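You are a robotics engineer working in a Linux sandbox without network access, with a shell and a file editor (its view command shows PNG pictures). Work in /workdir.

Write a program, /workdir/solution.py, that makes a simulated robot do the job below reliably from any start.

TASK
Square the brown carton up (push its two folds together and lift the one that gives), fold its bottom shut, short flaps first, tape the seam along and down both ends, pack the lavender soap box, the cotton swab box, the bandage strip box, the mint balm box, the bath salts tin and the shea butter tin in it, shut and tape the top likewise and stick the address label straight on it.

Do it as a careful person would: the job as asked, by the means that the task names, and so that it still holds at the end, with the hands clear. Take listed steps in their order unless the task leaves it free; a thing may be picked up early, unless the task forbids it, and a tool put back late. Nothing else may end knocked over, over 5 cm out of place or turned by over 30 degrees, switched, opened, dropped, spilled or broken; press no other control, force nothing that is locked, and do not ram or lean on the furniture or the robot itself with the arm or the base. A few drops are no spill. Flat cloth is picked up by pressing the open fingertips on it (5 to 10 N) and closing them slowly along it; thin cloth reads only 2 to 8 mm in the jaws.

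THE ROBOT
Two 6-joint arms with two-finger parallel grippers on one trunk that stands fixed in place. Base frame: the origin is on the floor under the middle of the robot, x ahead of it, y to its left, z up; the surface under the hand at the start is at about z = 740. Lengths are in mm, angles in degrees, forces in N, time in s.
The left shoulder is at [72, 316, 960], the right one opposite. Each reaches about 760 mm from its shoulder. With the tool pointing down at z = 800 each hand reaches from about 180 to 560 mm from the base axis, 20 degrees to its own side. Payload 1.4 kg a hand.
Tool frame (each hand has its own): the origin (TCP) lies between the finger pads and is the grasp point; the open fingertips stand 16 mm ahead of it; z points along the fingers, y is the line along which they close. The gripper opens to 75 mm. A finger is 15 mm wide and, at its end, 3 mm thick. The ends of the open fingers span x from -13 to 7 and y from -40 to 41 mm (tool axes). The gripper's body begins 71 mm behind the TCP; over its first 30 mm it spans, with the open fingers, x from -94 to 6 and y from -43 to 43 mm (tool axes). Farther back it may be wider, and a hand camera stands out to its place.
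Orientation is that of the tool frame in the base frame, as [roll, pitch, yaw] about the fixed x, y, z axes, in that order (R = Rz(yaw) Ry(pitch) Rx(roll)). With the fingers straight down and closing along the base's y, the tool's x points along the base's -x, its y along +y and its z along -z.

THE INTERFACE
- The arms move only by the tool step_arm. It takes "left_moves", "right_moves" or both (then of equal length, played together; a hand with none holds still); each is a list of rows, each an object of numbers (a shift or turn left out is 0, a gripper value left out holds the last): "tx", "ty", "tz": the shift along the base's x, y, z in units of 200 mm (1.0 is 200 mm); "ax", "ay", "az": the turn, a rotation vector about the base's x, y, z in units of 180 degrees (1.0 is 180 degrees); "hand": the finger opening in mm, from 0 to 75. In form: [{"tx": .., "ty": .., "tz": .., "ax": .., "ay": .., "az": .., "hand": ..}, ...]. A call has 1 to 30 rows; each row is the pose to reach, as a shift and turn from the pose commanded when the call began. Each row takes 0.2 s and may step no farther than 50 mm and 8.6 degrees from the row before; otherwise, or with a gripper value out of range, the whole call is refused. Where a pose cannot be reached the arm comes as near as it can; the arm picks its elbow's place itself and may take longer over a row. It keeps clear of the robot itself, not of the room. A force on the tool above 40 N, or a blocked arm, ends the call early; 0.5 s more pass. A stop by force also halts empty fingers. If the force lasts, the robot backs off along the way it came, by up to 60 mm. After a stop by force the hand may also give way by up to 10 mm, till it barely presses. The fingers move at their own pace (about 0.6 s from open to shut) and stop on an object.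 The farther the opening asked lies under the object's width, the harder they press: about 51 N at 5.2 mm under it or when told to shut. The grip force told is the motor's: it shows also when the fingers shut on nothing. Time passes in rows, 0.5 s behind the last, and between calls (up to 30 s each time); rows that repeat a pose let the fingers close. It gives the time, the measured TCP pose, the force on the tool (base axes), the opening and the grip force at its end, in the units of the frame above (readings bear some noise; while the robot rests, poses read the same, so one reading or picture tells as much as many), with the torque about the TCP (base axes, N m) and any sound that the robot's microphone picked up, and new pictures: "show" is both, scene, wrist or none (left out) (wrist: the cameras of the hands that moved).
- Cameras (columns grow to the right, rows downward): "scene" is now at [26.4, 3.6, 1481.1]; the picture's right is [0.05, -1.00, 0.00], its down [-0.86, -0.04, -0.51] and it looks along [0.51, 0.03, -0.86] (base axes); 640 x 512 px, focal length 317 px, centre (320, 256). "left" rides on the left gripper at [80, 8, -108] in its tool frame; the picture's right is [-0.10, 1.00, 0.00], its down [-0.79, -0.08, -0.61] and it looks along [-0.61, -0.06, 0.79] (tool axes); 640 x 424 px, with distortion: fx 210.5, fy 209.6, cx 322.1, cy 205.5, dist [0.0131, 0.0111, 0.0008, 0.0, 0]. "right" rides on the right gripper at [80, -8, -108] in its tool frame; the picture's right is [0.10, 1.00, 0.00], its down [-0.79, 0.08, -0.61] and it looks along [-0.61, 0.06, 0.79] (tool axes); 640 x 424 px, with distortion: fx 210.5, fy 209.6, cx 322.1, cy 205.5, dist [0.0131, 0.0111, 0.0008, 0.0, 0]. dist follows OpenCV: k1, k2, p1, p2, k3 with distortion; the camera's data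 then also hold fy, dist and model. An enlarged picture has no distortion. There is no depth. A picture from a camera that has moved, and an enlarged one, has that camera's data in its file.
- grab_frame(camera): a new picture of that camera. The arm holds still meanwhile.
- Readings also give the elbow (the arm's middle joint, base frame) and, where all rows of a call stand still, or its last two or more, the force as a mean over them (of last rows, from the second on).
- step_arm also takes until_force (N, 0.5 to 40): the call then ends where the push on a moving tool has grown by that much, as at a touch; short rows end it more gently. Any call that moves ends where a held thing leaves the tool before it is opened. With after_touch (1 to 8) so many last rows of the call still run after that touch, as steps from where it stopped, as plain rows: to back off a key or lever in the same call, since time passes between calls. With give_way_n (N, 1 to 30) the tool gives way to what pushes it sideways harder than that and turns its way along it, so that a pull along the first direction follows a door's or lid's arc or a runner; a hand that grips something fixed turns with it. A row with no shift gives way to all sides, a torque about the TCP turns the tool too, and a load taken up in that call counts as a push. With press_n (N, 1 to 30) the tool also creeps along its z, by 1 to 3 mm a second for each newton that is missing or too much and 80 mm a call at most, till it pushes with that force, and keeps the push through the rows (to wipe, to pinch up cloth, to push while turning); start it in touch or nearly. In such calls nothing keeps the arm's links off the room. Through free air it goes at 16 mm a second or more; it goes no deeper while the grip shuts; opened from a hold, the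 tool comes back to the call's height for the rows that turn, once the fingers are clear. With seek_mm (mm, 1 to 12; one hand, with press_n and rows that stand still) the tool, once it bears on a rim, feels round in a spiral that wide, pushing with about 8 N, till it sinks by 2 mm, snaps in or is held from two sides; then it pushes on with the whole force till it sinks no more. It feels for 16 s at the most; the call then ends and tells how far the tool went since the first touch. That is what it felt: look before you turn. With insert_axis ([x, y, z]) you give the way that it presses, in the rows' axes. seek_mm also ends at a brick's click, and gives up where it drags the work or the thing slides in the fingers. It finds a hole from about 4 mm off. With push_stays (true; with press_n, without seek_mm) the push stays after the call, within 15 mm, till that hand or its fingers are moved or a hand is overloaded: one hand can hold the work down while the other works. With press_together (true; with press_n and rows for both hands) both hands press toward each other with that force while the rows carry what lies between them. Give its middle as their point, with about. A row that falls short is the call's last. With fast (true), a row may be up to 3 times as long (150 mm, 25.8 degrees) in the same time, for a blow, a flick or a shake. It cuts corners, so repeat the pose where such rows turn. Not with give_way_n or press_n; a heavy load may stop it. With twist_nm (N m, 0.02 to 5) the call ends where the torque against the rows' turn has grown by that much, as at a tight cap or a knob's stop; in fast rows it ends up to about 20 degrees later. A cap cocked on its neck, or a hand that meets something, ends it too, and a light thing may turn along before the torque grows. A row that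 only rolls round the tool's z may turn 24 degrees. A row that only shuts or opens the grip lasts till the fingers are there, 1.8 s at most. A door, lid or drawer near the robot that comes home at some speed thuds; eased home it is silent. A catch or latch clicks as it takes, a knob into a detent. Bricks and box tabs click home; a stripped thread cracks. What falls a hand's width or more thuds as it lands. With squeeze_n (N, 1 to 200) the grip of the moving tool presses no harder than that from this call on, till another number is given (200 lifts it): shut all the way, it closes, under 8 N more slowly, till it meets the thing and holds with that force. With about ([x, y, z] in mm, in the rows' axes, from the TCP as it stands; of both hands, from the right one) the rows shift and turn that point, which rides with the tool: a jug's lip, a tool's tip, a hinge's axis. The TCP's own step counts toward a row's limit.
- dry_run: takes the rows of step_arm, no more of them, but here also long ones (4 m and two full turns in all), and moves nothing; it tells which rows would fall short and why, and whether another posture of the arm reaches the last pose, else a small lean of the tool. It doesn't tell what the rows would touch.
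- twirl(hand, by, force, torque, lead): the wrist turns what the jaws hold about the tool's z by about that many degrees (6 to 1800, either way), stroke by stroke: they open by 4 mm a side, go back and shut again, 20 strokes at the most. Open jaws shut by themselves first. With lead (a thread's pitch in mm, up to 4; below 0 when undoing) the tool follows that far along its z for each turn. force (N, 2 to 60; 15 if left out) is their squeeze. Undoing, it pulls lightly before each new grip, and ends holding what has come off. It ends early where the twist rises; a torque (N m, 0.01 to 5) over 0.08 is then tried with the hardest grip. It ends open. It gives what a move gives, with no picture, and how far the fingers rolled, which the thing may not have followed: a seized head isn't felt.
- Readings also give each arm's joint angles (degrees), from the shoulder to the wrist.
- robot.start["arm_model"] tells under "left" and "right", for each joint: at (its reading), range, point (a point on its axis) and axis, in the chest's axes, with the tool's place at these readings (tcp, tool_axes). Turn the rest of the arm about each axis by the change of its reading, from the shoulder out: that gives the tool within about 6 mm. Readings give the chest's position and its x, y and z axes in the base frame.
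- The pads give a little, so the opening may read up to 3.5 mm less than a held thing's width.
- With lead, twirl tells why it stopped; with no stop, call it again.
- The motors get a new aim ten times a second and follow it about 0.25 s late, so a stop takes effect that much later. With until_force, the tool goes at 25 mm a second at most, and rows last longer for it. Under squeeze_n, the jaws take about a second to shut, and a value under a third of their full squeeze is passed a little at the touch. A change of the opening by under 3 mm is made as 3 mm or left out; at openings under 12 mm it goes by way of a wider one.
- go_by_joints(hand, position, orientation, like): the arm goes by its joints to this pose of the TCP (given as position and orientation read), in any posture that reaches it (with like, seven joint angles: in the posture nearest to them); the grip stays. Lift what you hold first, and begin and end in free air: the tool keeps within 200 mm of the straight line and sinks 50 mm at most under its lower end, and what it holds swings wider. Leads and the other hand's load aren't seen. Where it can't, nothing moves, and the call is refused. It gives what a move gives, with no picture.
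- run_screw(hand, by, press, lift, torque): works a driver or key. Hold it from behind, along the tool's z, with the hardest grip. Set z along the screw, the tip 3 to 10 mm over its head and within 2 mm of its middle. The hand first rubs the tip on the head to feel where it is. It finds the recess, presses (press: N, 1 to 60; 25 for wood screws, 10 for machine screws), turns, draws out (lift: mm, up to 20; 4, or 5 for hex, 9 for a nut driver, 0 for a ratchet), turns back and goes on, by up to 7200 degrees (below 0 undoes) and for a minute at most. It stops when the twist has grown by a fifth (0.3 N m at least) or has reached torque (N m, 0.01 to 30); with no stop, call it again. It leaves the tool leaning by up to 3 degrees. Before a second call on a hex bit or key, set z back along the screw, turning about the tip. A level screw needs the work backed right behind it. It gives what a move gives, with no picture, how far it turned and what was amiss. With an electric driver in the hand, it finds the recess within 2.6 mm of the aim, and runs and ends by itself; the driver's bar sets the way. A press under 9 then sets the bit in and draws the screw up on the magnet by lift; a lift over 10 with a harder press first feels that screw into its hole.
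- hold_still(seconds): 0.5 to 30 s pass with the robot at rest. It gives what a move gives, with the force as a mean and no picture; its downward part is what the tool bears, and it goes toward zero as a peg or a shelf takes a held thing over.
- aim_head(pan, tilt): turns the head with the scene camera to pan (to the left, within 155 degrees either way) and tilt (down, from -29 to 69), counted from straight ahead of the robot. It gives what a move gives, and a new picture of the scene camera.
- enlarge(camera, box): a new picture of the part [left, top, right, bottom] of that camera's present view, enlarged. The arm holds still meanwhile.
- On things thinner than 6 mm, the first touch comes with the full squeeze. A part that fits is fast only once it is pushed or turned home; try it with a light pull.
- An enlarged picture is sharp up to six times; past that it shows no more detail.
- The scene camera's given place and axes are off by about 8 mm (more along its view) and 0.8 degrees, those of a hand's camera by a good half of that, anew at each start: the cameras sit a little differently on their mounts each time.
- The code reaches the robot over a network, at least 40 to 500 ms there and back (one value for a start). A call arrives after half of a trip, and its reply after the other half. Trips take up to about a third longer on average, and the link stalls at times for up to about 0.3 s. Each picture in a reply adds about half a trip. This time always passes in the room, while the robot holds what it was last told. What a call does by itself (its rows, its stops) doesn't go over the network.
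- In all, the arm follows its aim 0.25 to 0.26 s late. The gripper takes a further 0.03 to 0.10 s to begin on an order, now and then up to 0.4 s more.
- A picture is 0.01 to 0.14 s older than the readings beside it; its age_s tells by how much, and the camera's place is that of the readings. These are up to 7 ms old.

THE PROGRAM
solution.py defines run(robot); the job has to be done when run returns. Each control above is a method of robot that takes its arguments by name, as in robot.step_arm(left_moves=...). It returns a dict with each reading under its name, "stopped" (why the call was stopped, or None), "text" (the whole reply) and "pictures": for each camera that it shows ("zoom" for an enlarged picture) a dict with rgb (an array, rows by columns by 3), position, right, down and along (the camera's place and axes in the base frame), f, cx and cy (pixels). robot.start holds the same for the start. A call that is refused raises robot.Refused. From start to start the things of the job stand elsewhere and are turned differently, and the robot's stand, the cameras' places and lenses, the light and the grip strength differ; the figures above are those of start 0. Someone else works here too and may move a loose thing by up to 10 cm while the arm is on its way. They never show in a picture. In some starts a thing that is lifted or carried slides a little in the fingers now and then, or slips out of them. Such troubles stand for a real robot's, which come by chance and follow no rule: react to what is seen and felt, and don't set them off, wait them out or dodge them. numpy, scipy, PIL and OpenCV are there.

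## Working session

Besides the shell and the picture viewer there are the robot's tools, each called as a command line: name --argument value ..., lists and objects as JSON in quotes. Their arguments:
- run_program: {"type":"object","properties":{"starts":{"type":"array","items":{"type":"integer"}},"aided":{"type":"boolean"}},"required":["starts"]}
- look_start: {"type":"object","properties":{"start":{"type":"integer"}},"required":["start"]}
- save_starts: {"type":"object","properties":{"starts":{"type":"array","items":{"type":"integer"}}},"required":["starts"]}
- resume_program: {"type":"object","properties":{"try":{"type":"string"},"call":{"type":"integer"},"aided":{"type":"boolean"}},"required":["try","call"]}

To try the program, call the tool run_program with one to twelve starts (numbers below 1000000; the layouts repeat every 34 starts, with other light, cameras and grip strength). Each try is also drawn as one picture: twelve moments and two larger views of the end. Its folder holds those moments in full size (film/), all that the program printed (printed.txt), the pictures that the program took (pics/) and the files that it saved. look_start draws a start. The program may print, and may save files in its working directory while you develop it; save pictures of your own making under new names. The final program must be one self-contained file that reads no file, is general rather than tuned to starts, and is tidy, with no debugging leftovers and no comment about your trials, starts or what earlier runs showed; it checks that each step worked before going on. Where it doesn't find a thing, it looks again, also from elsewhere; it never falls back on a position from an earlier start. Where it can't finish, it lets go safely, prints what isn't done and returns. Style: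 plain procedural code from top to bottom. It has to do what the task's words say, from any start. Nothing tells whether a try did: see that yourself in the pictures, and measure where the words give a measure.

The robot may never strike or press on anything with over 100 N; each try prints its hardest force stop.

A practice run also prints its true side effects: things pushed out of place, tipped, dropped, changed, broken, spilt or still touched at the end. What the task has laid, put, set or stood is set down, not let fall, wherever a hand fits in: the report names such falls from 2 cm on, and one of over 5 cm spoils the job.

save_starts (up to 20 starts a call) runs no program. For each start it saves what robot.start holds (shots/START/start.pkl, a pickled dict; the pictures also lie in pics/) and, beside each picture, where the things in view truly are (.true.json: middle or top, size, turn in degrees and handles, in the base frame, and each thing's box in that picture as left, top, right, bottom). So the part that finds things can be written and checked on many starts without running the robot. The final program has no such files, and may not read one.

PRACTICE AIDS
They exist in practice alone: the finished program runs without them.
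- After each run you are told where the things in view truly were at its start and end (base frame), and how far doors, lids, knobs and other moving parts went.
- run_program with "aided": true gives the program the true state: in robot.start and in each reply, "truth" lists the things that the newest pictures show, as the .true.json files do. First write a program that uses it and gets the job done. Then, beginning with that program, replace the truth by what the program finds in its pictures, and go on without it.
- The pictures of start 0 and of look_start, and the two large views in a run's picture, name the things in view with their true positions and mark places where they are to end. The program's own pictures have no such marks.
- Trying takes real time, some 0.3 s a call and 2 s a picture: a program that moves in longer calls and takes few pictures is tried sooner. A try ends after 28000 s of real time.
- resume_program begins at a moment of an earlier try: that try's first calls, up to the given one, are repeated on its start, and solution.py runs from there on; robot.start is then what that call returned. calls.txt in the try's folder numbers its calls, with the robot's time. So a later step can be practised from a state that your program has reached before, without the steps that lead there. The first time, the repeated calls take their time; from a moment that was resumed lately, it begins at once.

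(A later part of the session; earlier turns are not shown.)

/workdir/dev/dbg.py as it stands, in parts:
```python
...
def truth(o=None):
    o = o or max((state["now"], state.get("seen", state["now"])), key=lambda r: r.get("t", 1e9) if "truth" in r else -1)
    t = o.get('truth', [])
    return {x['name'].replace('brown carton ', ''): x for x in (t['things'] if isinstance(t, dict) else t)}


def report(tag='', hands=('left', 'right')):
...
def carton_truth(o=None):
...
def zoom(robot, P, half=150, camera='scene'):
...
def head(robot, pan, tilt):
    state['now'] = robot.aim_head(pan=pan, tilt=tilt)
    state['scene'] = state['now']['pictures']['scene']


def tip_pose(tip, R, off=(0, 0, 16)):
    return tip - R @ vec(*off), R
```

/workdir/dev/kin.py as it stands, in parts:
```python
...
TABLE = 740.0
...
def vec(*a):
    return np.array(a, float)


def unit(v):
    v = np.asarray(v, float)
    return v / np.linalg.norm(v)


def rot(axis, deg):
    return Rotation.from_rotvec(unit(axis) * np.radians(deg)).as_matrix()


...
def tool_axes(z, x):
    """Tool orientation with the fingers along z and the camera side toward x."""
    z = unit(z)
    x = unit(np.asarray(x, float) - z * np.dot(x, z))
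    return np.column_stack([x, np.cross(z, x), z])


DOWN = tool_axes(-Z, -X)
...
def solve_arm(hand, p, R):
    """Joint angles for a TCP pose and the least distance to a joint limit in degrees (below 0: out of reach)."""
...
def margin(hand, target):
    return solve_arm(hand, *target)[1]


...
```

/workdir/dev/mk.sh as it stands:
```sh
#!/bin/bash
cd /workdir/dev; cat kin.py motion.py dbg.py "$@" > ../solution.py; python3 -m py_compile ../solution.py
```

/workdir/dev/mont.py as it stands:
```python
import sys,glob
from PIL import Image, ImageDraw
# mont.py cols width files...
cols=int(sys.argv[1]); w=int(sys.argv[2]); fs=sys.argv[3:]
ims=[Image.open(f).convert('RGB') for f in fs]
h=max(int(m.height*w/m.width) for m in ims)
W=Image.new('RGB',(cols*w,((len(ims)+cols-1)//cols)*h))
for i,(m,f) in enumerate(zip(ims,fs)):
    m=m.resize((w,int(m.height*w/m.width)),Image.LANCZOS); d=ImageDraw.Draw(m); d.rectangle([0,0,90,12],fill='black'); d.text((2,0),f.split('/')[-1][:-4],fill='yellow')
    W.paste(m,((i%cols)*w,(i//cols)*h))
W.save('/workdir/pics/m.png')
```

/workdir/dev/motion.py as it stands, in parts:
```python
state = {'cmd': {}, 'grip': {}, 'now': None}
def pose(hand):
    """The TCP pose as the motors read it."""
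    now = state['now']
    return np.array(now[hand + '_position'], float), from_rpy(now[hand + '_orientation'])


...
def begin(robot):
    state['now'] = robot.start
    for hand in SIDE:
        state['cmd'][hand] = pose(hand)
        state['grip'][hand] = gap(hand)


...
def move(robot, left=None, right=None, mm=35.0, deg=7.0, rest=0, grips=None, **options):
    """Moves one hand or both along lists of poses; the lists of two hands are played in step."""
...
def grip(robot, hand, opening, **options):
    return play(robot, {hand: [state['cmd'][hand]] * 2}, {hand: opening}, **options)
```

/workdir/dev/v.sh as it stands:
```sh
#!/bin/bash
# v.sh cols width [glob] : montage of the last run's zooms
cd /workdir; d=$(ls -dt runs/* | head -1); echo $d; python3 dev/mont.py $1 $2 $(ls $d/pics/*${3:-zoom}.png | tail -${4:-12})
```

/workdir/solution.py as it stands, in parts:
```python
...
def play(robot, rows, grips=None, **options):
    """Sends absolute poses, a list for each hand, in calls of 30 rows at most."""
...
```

View /workdir/pics/m.png

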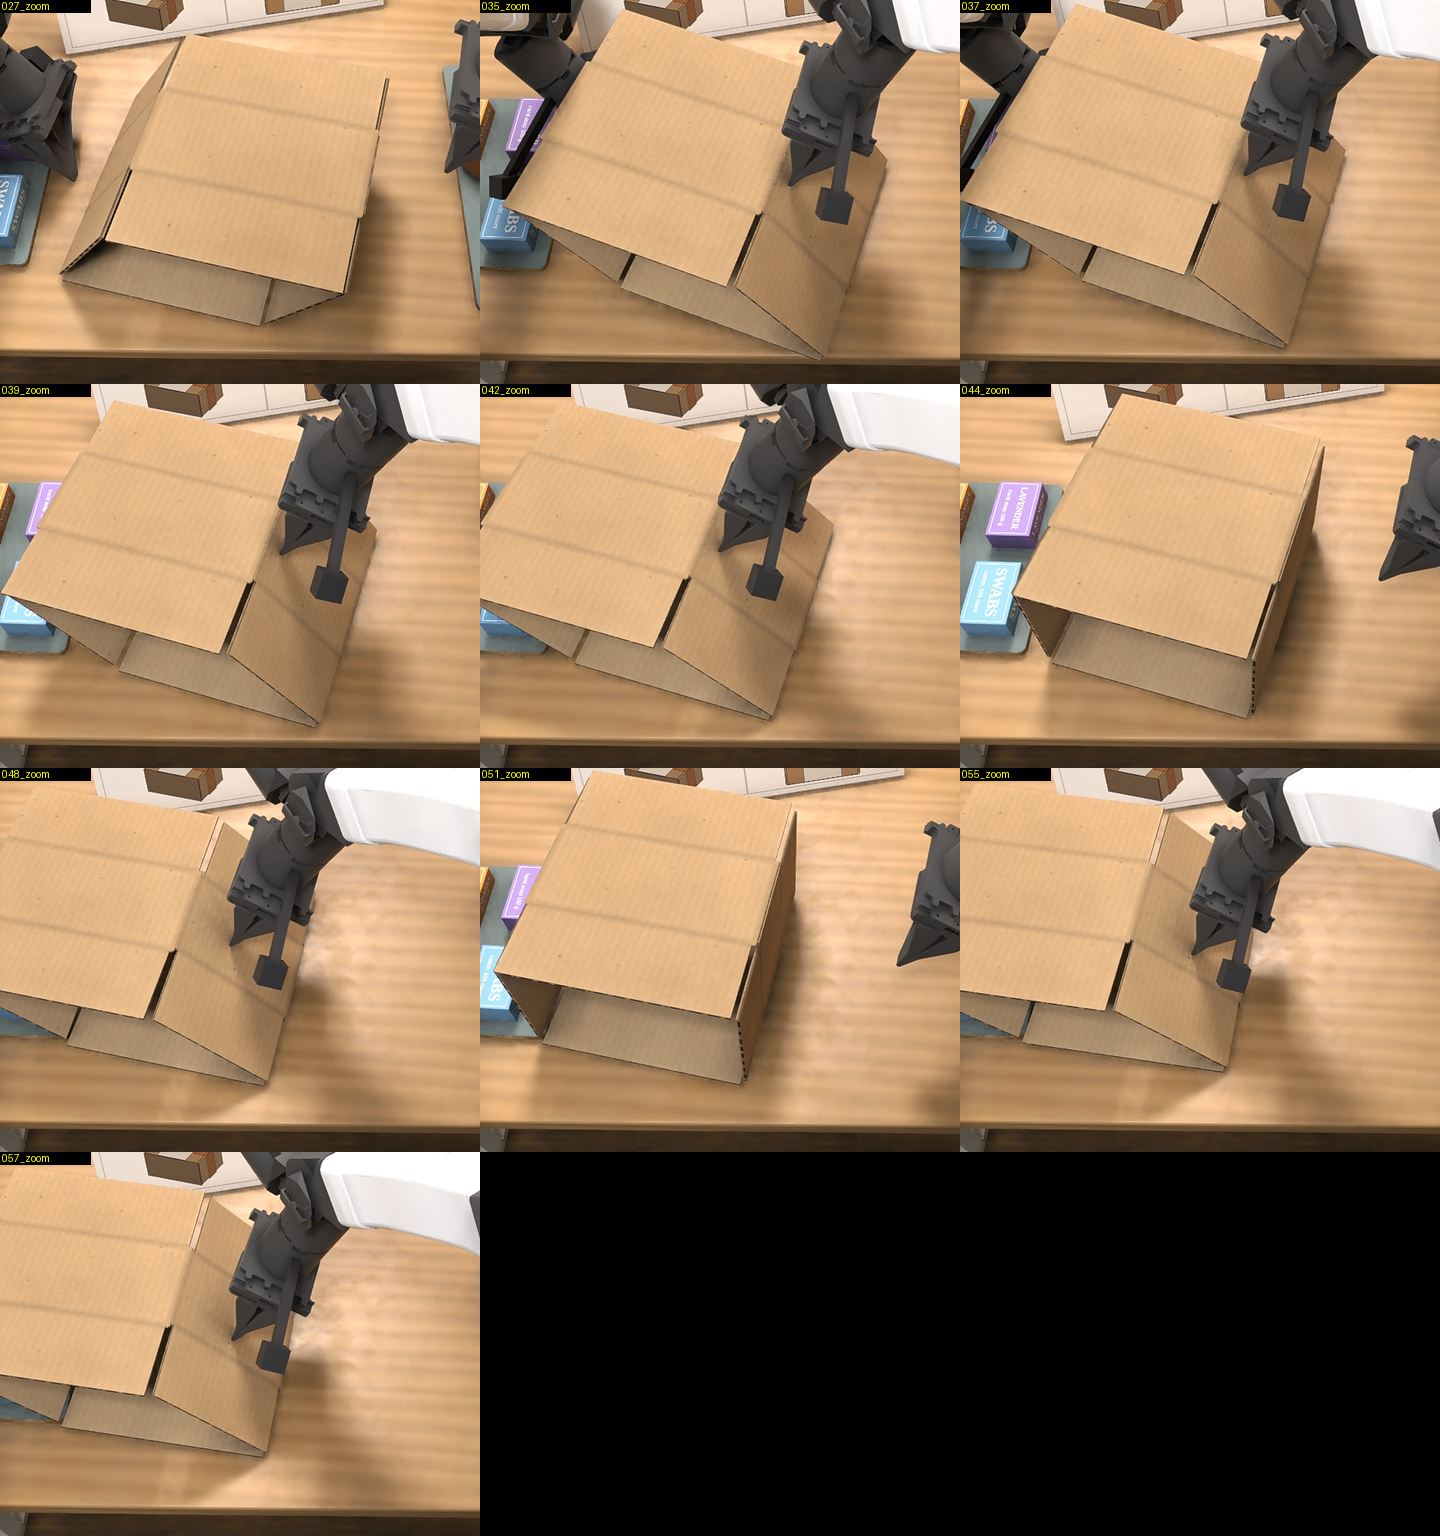

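```bash
cd /workdir
cat runs/010_start0/calls.txt | sed -n 20,40p | tr '\n' ';'; head -8 runs/010_start0/printed.txt | cut -c1-220
```

```text
20 40.5 s hold_still;21 40.7 s enlarge;22 42.1 s aim_head;23 43.9 s step_arm;24 46.1 s step_arm;25 47.3 s aim_head;26 49.6 s step_arm;27 54.3 s step_arm;28 54.5 s enlarge;29 56.1 s step_arm;30 56.3 s enlarge;31 58.8 s step_arm;32 59.0 s enlarge;33 61.1 s step_arm;34 61.4 s enlarge;35 65.8 s step_arm;36 66.1 s enlarge;37 69.5 s step_arm;38 72.8 s step_arm;39 73.0 s enlarge;40 78.2 s step_arm;   T: c[421.0, 89.0, 742.0] y-103.0 t0 sz[220.0, 96.0, 4.0] lw=60 lbf=0 ltf=1 rw=60 rtf=-0 fbf=1 
   T: c[418.0, 73.0, 742.0] y-104.0 t0 sz[220.0, 96.0, 4.0] lw=55 ltf=1 lbf=0 ftf=0 fbf=1 rw=55 
[54.3] 115 | l p[449. 189. 758.] e[1. 1. 0.] a[0. 0. 1.] F[0. 4. 2.] g0 | r p[386.  -4. 870.] e[-18. -19.  -7.] a[-5.  4.  1.] F[-7. -8.  0.] g0
   T: c[397.0, 35.0, 753.0] y-108.0 t6 sz[220.0, 96.0, 4.0] rw=132 lw=132 rtf=-0 ltf=3 rbf=-0 lbf=0 bw=48 
[56.1] 120 | l p[453. 213. 761.] e[-0. -0. -2.] a[0. 0. 1.] F[-4.  0. -0.] g0 | r p[398.  18. 866.] e[-7. -4. -1.] a[-1.  1.  1.] F[1. 0. 3.] g0
   T: c[407.0, 56.0, 755.0] y-106.0 t7 sz[220.0, 96.0, 4.0] rw=135 lw=135 rtf=-0 rbf=-0 lbf=0 ltf=4 bw=45 
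[58.8] free | l p[500. 399. 951.] e[ 1. -3. -2.] a[-0.  1.  0.] F[ 0.  0. -3.] g0 | r p[402.  22. 867.] e[-4. -1.  0.] a[-0.  0.  1.] F[ 1. -2.  1.] g0
   T: c[412.0, 66.0, 742.0] y-106.0 t0 sz[220.0, 96.0, 4.0] rw=126 rtf=-0 rbf=-0 bw=54 btf=-1 bbf=0 ftf=0 
```

```bash
cd /workdir/dev; cat > e4.py <<'E'
def run(robot):
    begin(robot)
    head(robot, 0, 58)
    T = carton_truth()
    c = vec(*T['brown carton']['centre']); c[2] = TABLE
    u = rot(Z, T['brown carton']['yaw']) @ X; v = np.cross(Z, u)
    RL = rot(v, -25) @ tool_axes(-Z, -v)
    move(robot, left=[tip_pose(c - 100 * u + 200 * Z, RL), tip_pose(c - 100 * u + 150 * Z, RL)], mm=15)
    report('hold', ['left'])
    H = c - 48 * v + 152 * Z + 40 * u
    def arc(a, r=55):
        t = np.radians(np.interp(a, [0, 90, 135], [50, 20, 10]))
        R = tool_axes(unit(v - 0.5 * u) * np.cos(t) - Z * np.sin(t), u)
        return tip_pose(H + r * (-np.cos(np.radians(a)) * v - np.sin(np.radians(a)) * Z), R)
    def see(tag):
        report(tag, ['right']); zoom(robot, c + 0 * u + 40 * Z, 260); carton_truth()
    print([margin('right', arc(a)).round() for a in (-30, 0, 45, 90, 135)])
    move(robot, right=[tip_pose(c + 180 * u + 230 * Z, pose('right')[1]), arc(-60), arc(-20)], mm=25)
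    for top, wait in ((45, 0), (90, 0), (90, 10), (135, 0), (135, 10)):
        move(robot, right=[arc(b) for b in range(-10, top + 1, 5)], mm=10)
        if wait: state['now'] = robot.hold_still(seconds=wait)
        see(f'{top} {wait}')
        move(robot, right=[arc(b) for b in range(top, -20, -5)], mm=15)
        see('released')
    state['now'] = robot.hold_still(seconds=20); see('later')
E
./mk.sh e4.py
```

```text
(no output)
```

resume_program --try "010_start0" --call 36 --aided true

```text
start 0: the program ran to its end; ended at 150 s after 27 calls; force stops 1, the hardest at 40 N; side effects: care carton back is still touched; picture: runs/011_start0/film.png
truly, at the start (base frame, mm): brown carton middle [428.0, 104.0, 742.0], turned -101.0 degrees; lavender soap box middle [505.0, 297.0, 763.0], turned 178.0 degrees; brown carton inside top [387.0, 111.0, 818.0], turned -101.0 degrees; cotton swab box middle [395.0, 300.0, 764.0], turned 178.0 degrees; bandage strip box middle [507.0, 382.0, 762.0], turned 178.0 degrees; mint balm box middle [397.0, 385.0, 766.0], turned 178.0 degrees; bath salts tin middle [510.0, 462.0, 773.0], turned 178.0 degrees; shea butter tin middle [400.0, 465.0, 766.0], turned 178.0 degrees; address label middle [480.0, -398.0, 824.0], turned -90.0 degrees; brown carton back bottom flap middle [316.0, -28.0, 751.0], turned to 0.0 degrees (shut 90.0, open 0.0); brown carton right bottom flap middle [313.0, -63.0, 744.0], turned to -0.0 degrees (shut 90.0, open 0.0); brown carton front bottom flap middle [343.0, 120.0, 742.0], turned to 0.0 degrees (shut 90.0, open 0.0); brown carton back wall middle [401.0, -44.0, 751.0], turned to 178.0 degrees (shut 90.0, open 0.0); brown carton left bottom flap middle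 [354.0, 153.0, 748.0], turned to 0.0 degrees (shut 90.0, open 0.0); brown carton left wall middle [435.0, 138.0, 748.0], turned to 2.0 degrees (shut 90.0, open 0.0); brown carton back top flap middle [485.0, -60.0, 751.0], turned to 0.0 degrees (shut 90.0, open 0.0)
truly, at the end (base frame, mm): brown carton middle [471.0, 121.0, 742.0], turned -76.0 degrees; lavender soap box middle [505.0, 297.0, 763.0], turned 178.0 degrees; brown carton inside top [431.0, 111.0, 818.0], turned -76.0 degrees; cotton swab box middle [395.0, 300.0, 764.0], turned 178.0 degrees; bandage strip box middle [507.0, 382.0, 762.0], turned 178.0 degrees; mint balm box middle [397.0, 385.0, 766.0], turned 178.0 degrees; bath salts tin middle [510.0, 462.0, 773.0], turned 178.0 degrees; shea butter tin middle [400.0, 465.0, 766.0], turned 178.0 degrees; address label middle [480.0, -398.0, 824.0], turned -90.0 degrees; brown carton left wall middle [449.0, 212.0, 817.0], turned to 75.9 degrees (shut 90.0, open 0.0); brown carton back wall middle [480.0, 85.0, 891.0], turned to 104.1 degrees (shut 90.0, open 0.0); brown carton back bottom flap middle [398.0, 65.0, 880.0], turned to 17.1 degrees (shut 90.0, open 0.0); brown carton left bottom flap middle [369.0, 192.0, 817.0], turned to -0.0 degrees (shut 90.0, open 0.0); brown carton left top flap middle [530.0, 230.0, 817.0], turned to 2.0 degrees (shut 90.0, open 0.0); brown carton back top flap middle [564.0, 106.0, 891.0], turned to -0.7 degrees (shut 90.0, open 0.0); brown carton front bottom flap middle [388.0, 100.0, 742.0], turned to 0.6 degrees (shut 90.0, open 0.0)
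truly, parts that move: brown carton back bottom flap turns from 90 (shut) to 0 (open) degrees: 0 at the start, 0 to 50.5 on the way, 17.1 at the end; brown carton right bottom flap turns from 90 (shut) to 0 (open) degrees: -0 at the start, -5.6 to -0 on the way, -1.5 at the end; brown carton front bottom flap turns from 90 (shut) to 0 (open) degrees: 0 at the start, 0 to 0.6 on the way, 0.6 at the end; brown carton back wall turns from 90 (shut) to 0 (open) degrees: 178 at the start, 45 to 178 on the way, 104.1 at the end; brown carton left bottom flap turns from 90 (shut) to 0 (open) degrees: 0 at the start, 0 to 0 on the way, -0 at the end; brown carton left wall turns from 90 (shut) to 0 (open) degrees: 2 at the start, 2 to 134.8 on the way, 75.9 at the end; brown carton back top flap turns from 90 (shut) to 0 (open) degrees: 0 at the start, -0.7 to 0 on the way, -0.7 at the end; brown carton left top flap turns from 90 (shut) to 0 (open) degrees: 1.1 at the start, 1 to 3.5 on the way, 2 at the end
   T: c[421.0, 95.0, 742.0] y-106.0 t0 sz[220.0, 96.0, 4.0] rw=88 rtf=-0 rbf=-0 bw=92 btf=-1 
[71.8] hold | l p[447. 193. 912.] e[-3. -5.  8.] a[-3.  0.  0.] F[-4. -0.  6.] g0
[np.float64(46.0), np.float64(51.0), np.float64(41.0), np.float64(33.0), np.float64(29.0)]
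[79.2] 45 0 | r p[315.  82. 868.] e[1. 4. 5.] a[ 0. -0.  0.] F[-4.  1.  5.] g0
   T: c[421.0, 95.0, 742.0] y-105.0 t0 sz[220.0, 96.0, 4.0] bbf=40 lw=84 rbf=-1 bw=96 lbf=-0 ltf=1 fbf=1 
[81.0] released | r p[303.  86. 915.] e[ 1.  3. -3.] a[-0.  0.  1.] F[ 0.  0. -3.] g0
   T: c[421.0, 95.0, 742.0] y-105.0 t0 sz[220.0, 96.0, 4.0] bbf=18 lw=84 bw=96 lbf=-0 ltf=1 rbf=-1 btf=-1 
[84.3] 90 0 | r p[350.  63. 851.] e[ 1. -4.  8.] a[-2. -1. -2.] F[-5. -1.  7.] g0
   T: c[447.0, 102.0, 742.0] y-93.0 t0 sz[220.0, 96.0, 4.0] bbf=50 lw=82 rbf=-6 bw=98 fbf=1 lbf=-0 ltf=1 
[86.7] released | r p[304.  86. 917.] e[ 2.  4. -1.] a[-1.  0.  1.] F[-0. -3. -3.] g0
   T: c[447.0, 102.0, 742.0] y-93.0 t0 sz[220.0, 96.0, 4.0] bbf=24 lw=81 bw=99 lbf=-0 ltf=1 btf=-1 rbf=-1 
[100.7] 90 10 | r p[351.  71. 842.] e[ 2.  4. -1.] a[-0.  1.  1.] F[ 0. -1.  1.] g0
   T: c[447.0, 103.0, 742.0] y-92.0 t0 sz[220.0, 96.0, 4.0] bbf=24 lw=81 rbf=-1 fbf=1 bw=99 lbf=-0 ltf=1 
[103.2] released | r p[304.  85. 918.] e[ 1.  2. -1.] a[-0.  0.  1.] F[-1. -0. -2.] g0
   T: c[447.0, 103.0, 742.0] y-92.0 t0 sz[220.0, 96.0, 4.0] bbf=24 lw=81 bw=99 lbf=-0 ltf=1 btf=-1 rbf=-1 
[107.2] 135 0 | r p[386.  56. 851.] e[-0. -0. -5.] a[-2.  1. -0.] F[-4. -5.  1.] g0
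   T: c[470.0, 117.0, 742.0] y-79.0 t0 sz[220.0, 96.0, 4.0] bbf=15 lw=77 rbf=-2 bw=103 fbf=1 lbf=-0 ltf=1 
[110.3] released | r p[305.  84. 916.] e[ 2.  2. -3.] a[-0.  0.  1.] F[-0. -1. -2.] g0
   T: c[470.0, 118.0, 742.0] y-79.0 t0 sz[220.0, 96.0, 4.0] lw=77 bbf=18 bw=103 lbf=-0 ltf=1 btf=-1 rbf=-2 
[125.0] 135 10 | r p[385.  57. 851.] e[-1.  0. -5.] a[-1.  1.  0.] F[-1. -0.  0.] g0
   T: c[473.0, 120.0, 742.0] y-76.0 t0 sz[220.0, 96.0, 4.0] bbf=17 lw=76 rbf=-2 bw=104 fbf=1 lbf=-0 ltf=2 
[128.2] released | r p[304.  84. 917.] e[ 1.  2. -1.] a[-0.  0.  1.] F[-2. -4. -1.] g0
   T: c[473.0, 120.0, 742.0] y-76.0 t0 sz[220.0, 96.0, 4.0] lw=76 bw=104 bbf=17 lbf=-0 ltf=2 btf=-1 fbf=1 
[149.2] later | r p[304.  85. 918.] e[ 2.  3. -0.] a[-0.  0.  1.] F[-1. -0.  0.] g0
   T: c[471.0, 121.0, 742.0] y-76.0 t0 sz[220.0, 96.0, 4.0] lw=76 bw=104 bbf=17 lbf=-0 ltf=2 btf=-1 fbf=1
```

```bash
cd /workdir; dev/v.sh 4 400; cat $(ls -dt runs/* | head -1)/printed.txt | head -12 | cut -c1-200
```

```text
runs/011_start0
   T: c[421.0, 95.0, 742.0] y-106.0 t0 sz[220.0, 96.0, 4.0] rw=88 rtf=-0 rbf=-0 bw=92 btf=-1 
[71.8] hold | l p[447. 193. 912.] e[-3. -5.  8.] a[-3.  0.  0.] F[-4. -0.  6.] g0
[np.float64(46.0), np.float64(51.0), np.float64(41.0), np.float64(33.0), np.float64(29.0)]
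[79.2] 45 0 | r p[315.  82. 868.] e[1. 4. 5.] a[ 0. -0.  0.] F[-4.  1.  5.] g0
   T: c[421.0, 95.0, 742.0] y-105.0 t0 sz[220.0, 96.0, 4.0] bbf=40 lw=84 rbf=-1 bw=96 lbf=-0 ltf=1 fbf=1 
[81.0] released | r p[303.  86. 915.] e[ 1.  3. -3.] a[-0.  0.  1.] F[ 0.  0. -3.] g0
   T: c[421.0, 95.0, 742.0] y-105.0 t0 sz[220.0, 96.0, 4.0] bbf=18 lw=84 bw=96 lbf=-0 ltf=1 rbf=-1 btf=-1 
[84.3] 90 0 | r p[350.  63. 851.] e[ 1. -4.  8.] a[-2. -1. -2.] F[-5. -1.  7.] g0
   T: c[447.0, 102.0, 742.0] y-93.0 t0 sz[220.0, 96.0, 4.0] bbf=50 lw=82 rbf=-6 bw=98 fbf=1 lbf=-0 ltf=1 
[86.7] released | r p[304.  86. 917.] e[ 2.  4. -1.] a[-1.  0.  1.] F[-0. -3. -3.] g0
   T: c[447.0, 102.0, 742.0] y-93.0 t0 sz[220.0, 96.0, 4.0] bbf=24 lw=81 bw=99 lbf=-0 ltf=1 btf=-1 rbf=-1 
[100.7] 90 10 | r p[351.  71. 842.] e[ 2.  4. -1.] a[-0.  1.  1.] F[ 0. -1.  1.] g0
```

View /workdir/pics/m.png

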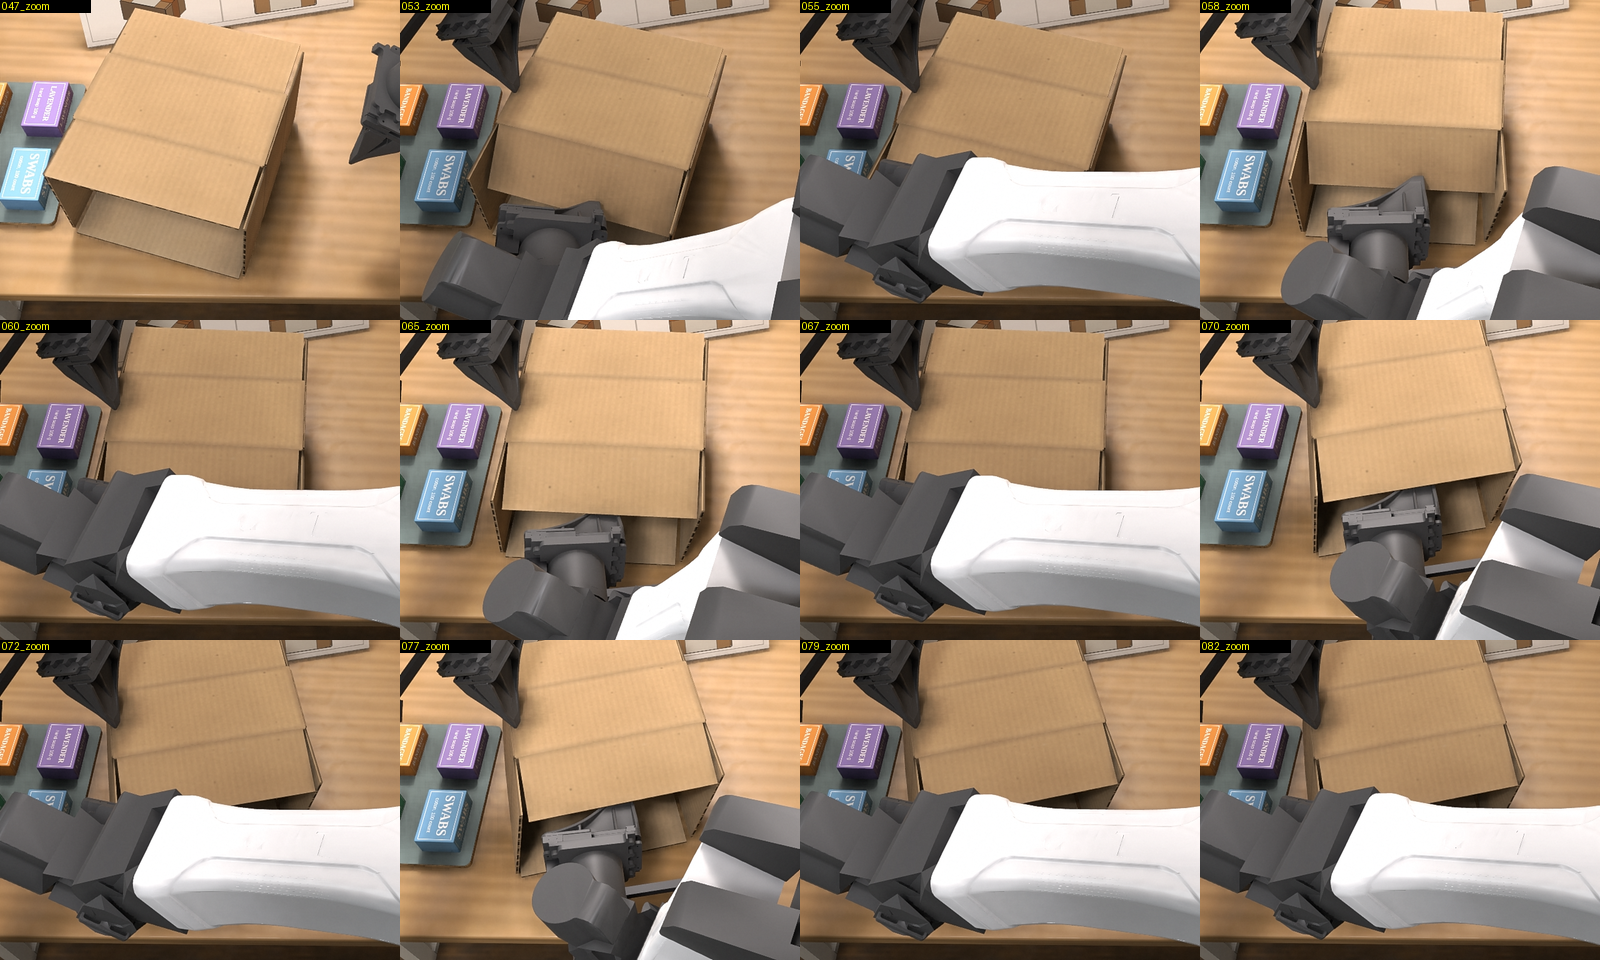

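```bash
cd /workdir
cd dev; cat > gs.py <<'E'
import sys; sys.path.insert(0,'/workdir/dev')
from kin import *
ROLLER=vec(235,-34,0)
def grip_frame(alpha, gx, flip=False):
    a=np.radians(alpha)
    R=tool_axes(vec(np.sin(a),0,-np.cos(a)), vec(-np.cos(a),0,-np.sin(a))*(-1 if flip else 1))
    return vec(gx,0,0),R
def gun_axes(d,lean):
    # lean: 0 gun vertical, positive: handle leans toward the travel direction d (phi=-lean on top)
    gx=-Z*np.cos(np.radians(lean))-d*np.sin(np.radians(lean)); gz=np.cross(Z,d)
    return np.column_stack([gx,np.cross(gz,gx),gz])
def hand_for(roller,G,grip):
    return roller+G@(grip[0]-ROLLER),G@grip[1]
if __name__=='__main__':
  for hand in ('right','left'):
   for flip in (False,True):
    for alpha in (0,20,40,60):
      g=grip_frame(alpha,30 if alpha<30 else 45,flip)
      for top in (911,840):
        best=[]
        for az in range(-180,180,10):
          d=rot(Z,az)@X
          for cx in (370,420,470,520):
            for cy in (-50,0,50,100,150):
              c=vec(cx,cy,top)
              path=[(c-122*d-45*Z,0),(c-118*d+8*Z,5),(c+12*Z,30),(c+118*d+8*Z,60),(c+122*d-50*Z,65)]
              m=[margin(hand,hand_for(p,gun_axes(d,l),g)) for p,l in path]
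              best.append((round(min(m)),az,cx,cy,[round(x) for x in m]))
        best.sort(reverse=True); print(hand,flip,alpha,top,best[0])
E
time python3 gs.py
```

```text
right False 0 911 (-62, 170, 520, 150, [-62, -57, -32, -2, 3])
right False 0 840 (-62, 170, 520, 150, [-62, -57, -32, -2, 3])
right False 20 911 (-7, -170, 370, 50, [-6, -5, -6, 2, -7])
right False 20 840 (-19, 170, 520, 0, [-19, -18, -13, 1, -12])
right False 40 911 (-12, 170, 420, -50, [1, 0, -7, -12, -10])
right False 40 840 (-8, -180, 420, 0, [-7, -1, -2, -4, -8])
right False 60 911 (-38, 160, 370, -50, [-7, -9, -29, -38, -29])
right False 60 840 (-32, -160, 370, -50, [-32, -26, 26, -17, -4])
right True 0 911 (44, 120, 520, 0, [51, 63, 60, 46, 44])
right True 0 840 (39, 140, 470, 150, [45, 54, 49, 47, 39])
right True 20 911 (35, 160, 370, 50, [44, 44, 62, 38, 35])
right True 20 840 (39, 140, 520, 0, [44, 40, 67, 43, 39])
right True 40 911 (17, 150, 370, 50, [30, 17, 53, 22, 17])
right True 40 840 (22, 160, 370, 50, [35, 31, 66, 26, 22])
right True 60 911 (-13, 150, 370, -50, [-2, -13, 25, -7, -2])
right True 60 840 (9, 150, 370, -50, [26, 20, 42, 9, 11])
left False 0 911 (-62, 140, 520, 150, [-62, -57, -32, -2, -11])
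left False 0 840 (-62, 140, 520, 150, [-62, -57, -32, -10, -42])
left False 20 911 (-8, 110, 470, 50, [-8, -7, -7, 2, -5])
left False 20 840 (-5, 130, 370, 150, [8, 7, 15, -5, 1])
left False 40 911 (-9, 120, 470, 150, [-9, -9, -1, -8, -6])
left False 40 840 (-6, 90, 370, -50, [-2, 2, -4, -6, -5])
left False 60 911 (-16, 120, 370, 150, [-10, -16, 6, -13, 0])
left False 60 840 (-12, 120, 370, 150, [13, 11, 6, -12, 0])
left True 0 911 (41, 50, 470, 0, [49, 62, 59, 42, 41])
left True 0 840 (37, 50, 520, -50, [39, 50, 47, 44, 37])
left True 20 911 (36, 90, 470, 100, [39, 40, 59, 40, 36])
left True 20 840 (37, 70, 520, 0, [54, 48, 69, 40, 37])
left True 40 911 (18, 80, 370, 50, [26, 18, 55, 22, 18])
left True 40 840 (23, 90, 470, 100, [31, 28, 62, 27, 23])
left True 60 911 (-9, 80, 370, 100, [8, -5, 25, -9, -5])
left True 60 840 (16, 100, 370, 150, [21, 17, 44, 16, 20])
real	0m15.057s
user	0m14.458s
sys	0m0.186s
```

```bash
cd /workdir
cd dev; cat > gun.py <<'E'
ROLLER = vec(235, -34, 0)
def gun_grip(gx, flip, gz=-4):
    return vec(gx, 0, gz), tool_axes(-Z, X if flip else -X)
def gun_axes(d, lean):
    gx = -Z * np.cos(np.radians(lean)) - d * np.sin(np.radians(lean)); gz = np.cross(Z, d)
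    return np.column_stack([gx, np.cross(gz, gx), gz])
def hand_for(roller, G, g):
    return roller + G @ (g[0] - ROLLER), G @ g[1]
def at(origin, G, g, up=0):
    return origin + G @ g[0] + up * Z, G @ g[1]
def up(t, h):
    return t[0] + h * Z, t[1]
E
cat > e5.py <<'E'
def run(robot):
    begin(robot)
    move(robot, left=(vec(150, 560, 1000), DOWN))
    head(robot, -20, 55)
    O, G = vec(360, -289, 778), np.eye(3)
    g = gun_grip(25, False)
    def see(tag, P):
        report(tag, ['right']); zoom(robot, P, 200); print(truth().get('red tape gun'))
    move(robot, right=[at(O, G, g, 150), at(O, G, g, 50)], grips={'right': 50})
    move(robot, right=at(O, G, g), mm=12)
    grip(robot, 'right', 0); see('gripped', O + 100 * X); print(state['now']['right_gripper_force'])
    move(robot, right=at(O, G, g, 110), mm=15, rest=2); see('lifted', O + 100 * X + 100 * Z); print(state['now']['right_ft_torque'])
    O2, G2 = vec(362, -230, 778), rot(Z, -90)
    move(robot, right=at(O2, G2, g, 110), mm=15, deg=5, rest=2); see('turned', O2 - 100 * Y + 100 * Z)
    move(robot, right=at(O2, G2, g, 0), mm=10, rest=2); see('down', O2 - 100 * Y)
    grip(robot, 'right', 50)
    g2 = gun_grip(52, True)
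    move(robot, right=[at(O2, G2, g, 70), (O2 + 80 * Z, DOWN), at(O2, G2, g2, 70)]); see('above', O2 - 100 * Y)
    move(robot, right=at(O2, G2, g2), mm=12)
    grip(robot, 'right', 0); see('gripped', O2 - 100 * Y)
    move(robot, right=at(O2, G2, g2, 150), mm=15, rest=2); see('lifted', O2 - 100 * Y + 150 * Z); print(state['now']['right_ft_torque'])
    d = rot(Z, 110) @ X
    for lean in (60, 0):
        P = hand_for(vec(420, -80, 820), gun_axes(d, lean), g2); print(solve_arm('right', *P))
        move(robot, right=P, mm=20, deg=5, rest=2); see(f'lean {lean}', vec(420, -60, 900))
E
./mk.sh gun.py e5.py
```

```text
(no output)
```

run_program --starts '[0]' --aided true

```text
start 0: the program ran to its end; ended at 45 s after 24 calls; force stops 1, the hardest at 48 N; side effects: cp gun is still touched; picture: runs/012_start0/film.png
truly, at the start (base frame, mm): brown carton middle [428.0, 104.0, 742.0], turned -101.0 degrees; lavender soap box middle [505.0, 297.0, 763.0], turned 178.0 degrees; brown carton inside top [387.0, 111.0, 818.0], turned -101.0 degrees; cotton swab box middle [395.0, 300.0, 764.0], turned 178.0 degrees; bandage strip box middle [507.0, 382.0, 762.0], turned 178.0 degrees; mint balm box middle [397.0, 385.0, 766.0], turned 178.0 degrees; bath salts tin middle [510.0, 462.0, 773.0], turned 178.0 degrees; shea butter tin middle [400.0, 465.0, 766.0], turned 178.0 degrees; address label middle [480.0, -398.0, 824.0], turned -90.0 degrees; brown carton back bottom flap middle [316.0, -28.0, 751.0], turned to 0.0 degrees (shut 90.0, open 0.0); brown carton right bottom flap middle [313.0, -63.0, 744.0], turned to -0.0 degrees (shut 90.0, open 0.0); brown carton front bottom flap middle [343.0, 120.0, 742.0], turned to 0.0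 degrees (shut 90.0, open 0.0); brown carton back wall middle [401.0, -44.0, 751.0], turned to 178.0 degrees (shut 90.0, open 0.0); brown carton left bottom flap middle [354.0, 153.0, 748.0], turned to 0.0 degrees (shut 90.0, open 0.0); brown carton left wall middle [435.0, 138.0, 748.0], turned to 2.0 degrees (shut 90.0, open 0.0); brown carton back top flap middle [485.0, -60.0, 751.0], turned to 0.0 degrees (shut 90.0, open 0.0)
truly, at the end (base frame, mm): brown carton middle [428.0, 104.0, 742.0], turned -101.0 degrees; lavender soap box middle [505.0, 297.0, 763.0], turned 178.0 degrees; brown carton inside top [387.0, 111.0, 818.0], turned -101.0 degrees; cotton swab box middle [395.0, 300.0, 764.0], turned 178.0 degrees; bandage strip box middle [507.0, 382.0, 762.0], turned 178.0 degrees; mint balm box middle [397.0, 385.0, 766.0], turned 178.0 degrees; bath salts tin middle [510.0, 462.0, 773.0], turned 178.0 degrees; shea butter tin middle [400.0, 465.0, 766.0], turned 178.0 degrees; address label middle [480.0, -398.0, 824.0], turned -90.0 degrees; red tape gun middle [422.0, -130.0, 956.0], turned -152.0 degrees; brown carton back wall middle [401.0, -44.0, 751.0], turned to 178.0 degrees (shut 90.0, open 0.0); brown carton back top flap middle [485.0, -60.0, 751.0], turned to 0.0 degrees (shut 90.0, open 0.0); brown carton right bottom flap middle [313.0, -63.0, 744.0], turned to -0.0 degrees (shut 90.0, open 0.0); brown carton back bottom flap middle [316.0, -28.0, 751.0], turned to 0.0 degrees (shut 90.0, open 0.0); brown carton front top flap middle [513.0, 88.0, 742.0], turned to 0.0 degrees (shut 90.0, open 0.0); packing work board middle [455.0, -335.0, 744.0], turned -90.0 degrees
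truly, parts that move: brown carton back bottom flap turns from 90 (shut) to 0 (open) degrees: 0 at the start, 0 to 0 on the way, 0 at the end; brown carton right bottom flap turns from 90 (shut) to 0 (open) degrees: -0 at the start, -0 to -0 on the way, -0 at the end; brown carton front bottom flap turns from 90 (shut) to 0 (open) degrees: 0 at the start, 0 to 0 on the way, 0 at the end; brown carton back wall turns from 90 (shut) to 0 (open) degrees: 178 at the start, 178 to 178 on the way, 178 at the end; brown carton left bottom flap turns from 90 (shut) to 0 (open) degrees: 0 at the start, 0 to 0 on the way, 0 at the end; brown carton left wall turns from 90 (shut) to 0 (open) degrees: 2 at the start, 2 to 2 on the way, 2 at the end; brown carton back top flap turns from 90 (shut) to 0 (open) degrees: 0 at the start, 0 to 0 on the way, 0 at the end; brown carton front top flap turns from 90 (shut) to 0 (open) degrees: 0 at the start, 0 to 0 on the way, 0 at the end
-272.0, 881.0], 'size': [307.0, 125.0, 58.0], 'yaw': 0.0, 'tilt': 2, 'foot_top_z': [847.0, 915.0], 'handles': [[353.0, -289.0, 884.0]]}
[-0.07, 0.39, 0.0]
[17.3] turned | r p[ 358. -253.  883.] e[-4.  2. -1.] a[1. 1. 0.] F[-2.  0. -4.] g22
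{'name': 'red tape gun', 'centre': [376.0, -322.0, 884.0], 'size': [307.0, 125.0, 58.0], 'yaw': -90.0, 'tilt': 4, 'foot_top_z': [844.0, 925.0], 'handles': [[358.0, -229.0, 890.0]]}
[20.6] down | r p[ 358. -255.  828.] e[0. 0. 0.] a[0. 0. 0.] F[-2.  2.  8.] g22 STOP stopped in row 9 (right hand): the force on the tool passed its limit at 48 N (the readings are from after the stop); the commanded pose is now the measured one
{'name': 'red tape gun', 'centre': [376.0, -322.0, 841.0], 'size': [307.0, 125.0, 58.0], 'yaw': -90.0, 'tilt': 7, 'foot_top_z': [793.0, 889.0], 'handles': [[359.0, -229.0, 830.0]]}
[28.5] above | r p[ 358. -281.  843.] e[-4.  1. -1.] a[-1. -0. -0.] F[-0.  0.  0.] g50
{'name': 'red tape gun', 'centre': [369.0, -316.0, 796.0], 'size': [307.0, 125.0, 58.0], 'yaw': -89.0, 'tilt': 47, 'foot_top_z': [716.0, 876.0], 'handles': [[356.0, -224.0, 774.0]]}
[32.1] gripped | r p[ 361. -282.  775.] e[-1.  0.  1.] a[-0. -1. -0.] F[3. 1. 5.] g22
{'name': 'red tape gun', 'centre': [379.0, -317.0, 781.0], 'size': [307.0, 125.0, 58.0], 'yaw': -90.0, 'tilt': 4, 'foot_top_z': [743.0, 819.0], 'handles': [[362.0, -223.0, 777.0]]}
[35.6] lifted | r p[ 356. -278.  922.] e[-6.  4. -2.] a[ 1.  0. -0.] F[-1. -0. -6.] g22
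{'name': 'red tape gun', 'centre': [372.0, -313.0, 925.0], 'size': [307.0, 125.0, 58.0], 'yaw': -90.0, 'tilt': 2, 'foot_top_z': [893.0, 958.0], 'handles': [[356.0, -219.0, 924.0]]}
[0.22, 0.07, 0.06]
(array([ 66.30741134,  33.03185025, 130.8144465 , -73.84629675,
       136.30741134, -60.        ]), np.float64(14.153703246365623))
[40.8] lean 60 | r p[371.  55. 931.] e[ -4.   1. -10.] a[ 0.  2. -0.] F[-1. -2. -1.] g22
{'name': 'red tape gun', 'centre': [374.0, 15.0, 930.0], 'size': [307.0, 125.0, 58.0], 'yaw': -72.0, 'tilt': 89, 'foot_top_z': [797.0, 1064.0], 'handles': [[347.0, 100.0, 964.0]]}
(array([ 3.11778376e+01, -3.82463186e+00,  1.52121961e+02, -5.82973291e+01,
        1.01177838e+02, -2.46626439e-15]), np.float64(22.87803903925567))
[44.8] lean 0 | r p[ 429. -113.  984.] e[ -7.  -2. -19.] a[-2.  4. -1.] F[ 4.  1. -5.] g22
{'name': 'red tape gun', 'centre': [422.0, -130.0, 956.0], 'size': [307.0, 125.0, 58.0], 'yaw': -152.0, 'tilt': 86, 'foot_top_z': [801.0, 1112.0], 'handles': [[422.0, -111.0, 1049.0]]}
```

```bash
cd /workdir; dev/v.sh 3 480
```

```text
runs/012_start0
```

View /workdir/pics/m.png

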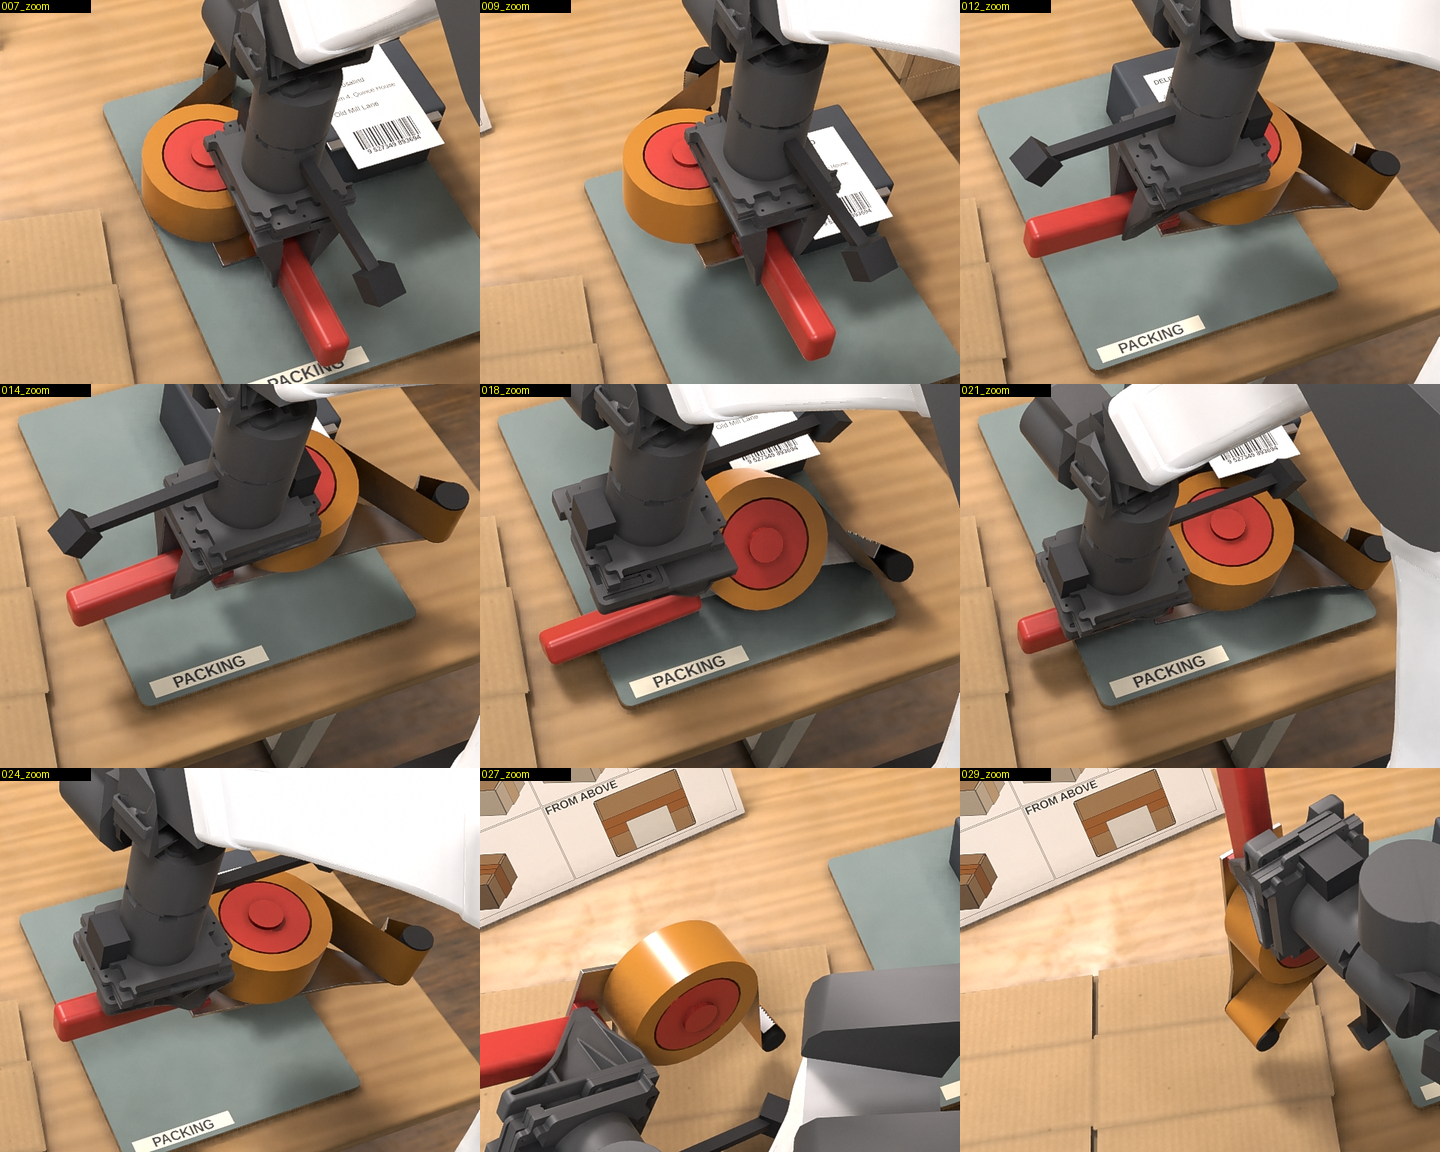

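```bash
cd /workdir
cd dev; cat > e5.py <<'E'
def run(robot):
    begin(robot)
    head(robot, 0, 58)
    g2 = gun_grip(52, True)
    def see(tag, P, half=110):
        report(tag, ['right']); zoom(robot, P, half); t = truth().get('red tape gun'); print('    ', state['now']['right_ft_torque'], t and (t['centre'], t['foot_top_z']), [k for k in truth() if 'tape' in k])
    RL = rot(X, -35) @ DOWN
    move(robot, left=[tip_pose(vec(450, 190, 900), RL), tip_pose(vec(450, 190, 770), RL)], grips={'left': 0})
    move(robot, left=tip_pose(vec(450, 190, 742), RL), mm=8); report('hold', ['left'])
    d = rot(Z, 110) @ X
    G = gun_axes(d, 10)
    P = vec(420, -130, 765)
    move(robot, right=hand_for(P + 60 * Z, G, g2), mm=20, deg=5, rest=2); report('up', ['right'])
    for z in (30, 20, 10, 0, -5):
        move(robot, right=hand_for(P + z * Z, G, g2), mm=5, rest=2); report(f'z {z}', ['right'])
    see('pressed', P)
    for s in (30, 80, 130):
        move(robot, right=hand_for(P + s * d - 5 * Z, G, g2), mm=6, rest=2); see(f's {s}', P + s * d / 2)
    move(robot, right=hand_for(P + 150 * d + 50 * Z, G, g2), mm=6, rest=2); see('lift', P + 100 * d)
    move(robot, right=hand_for(P + 170 * d + 100 * Z, G, g2), mm=6, rest=2); see('lift', P + 100 * d + 40 * Z, 130)
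    for lean in (-20, -40):
        move(robot, right=hand_for(P + 200 * d + 45 * Z, gun_axes(d, lean), g2), mm=6, deg=3, rest=2); see(f'lean {lean}', P + 130 * d + 40 * Z, 130)
    move(robot, right=hand_for(P + 210 * d + 120 * Z, G, g2), mm=10, rest=2); see('lift', P + 100 * d + 40 * Z, 150)
E
./mk.sh gun.py e5.py
```

```text
(no output)
```

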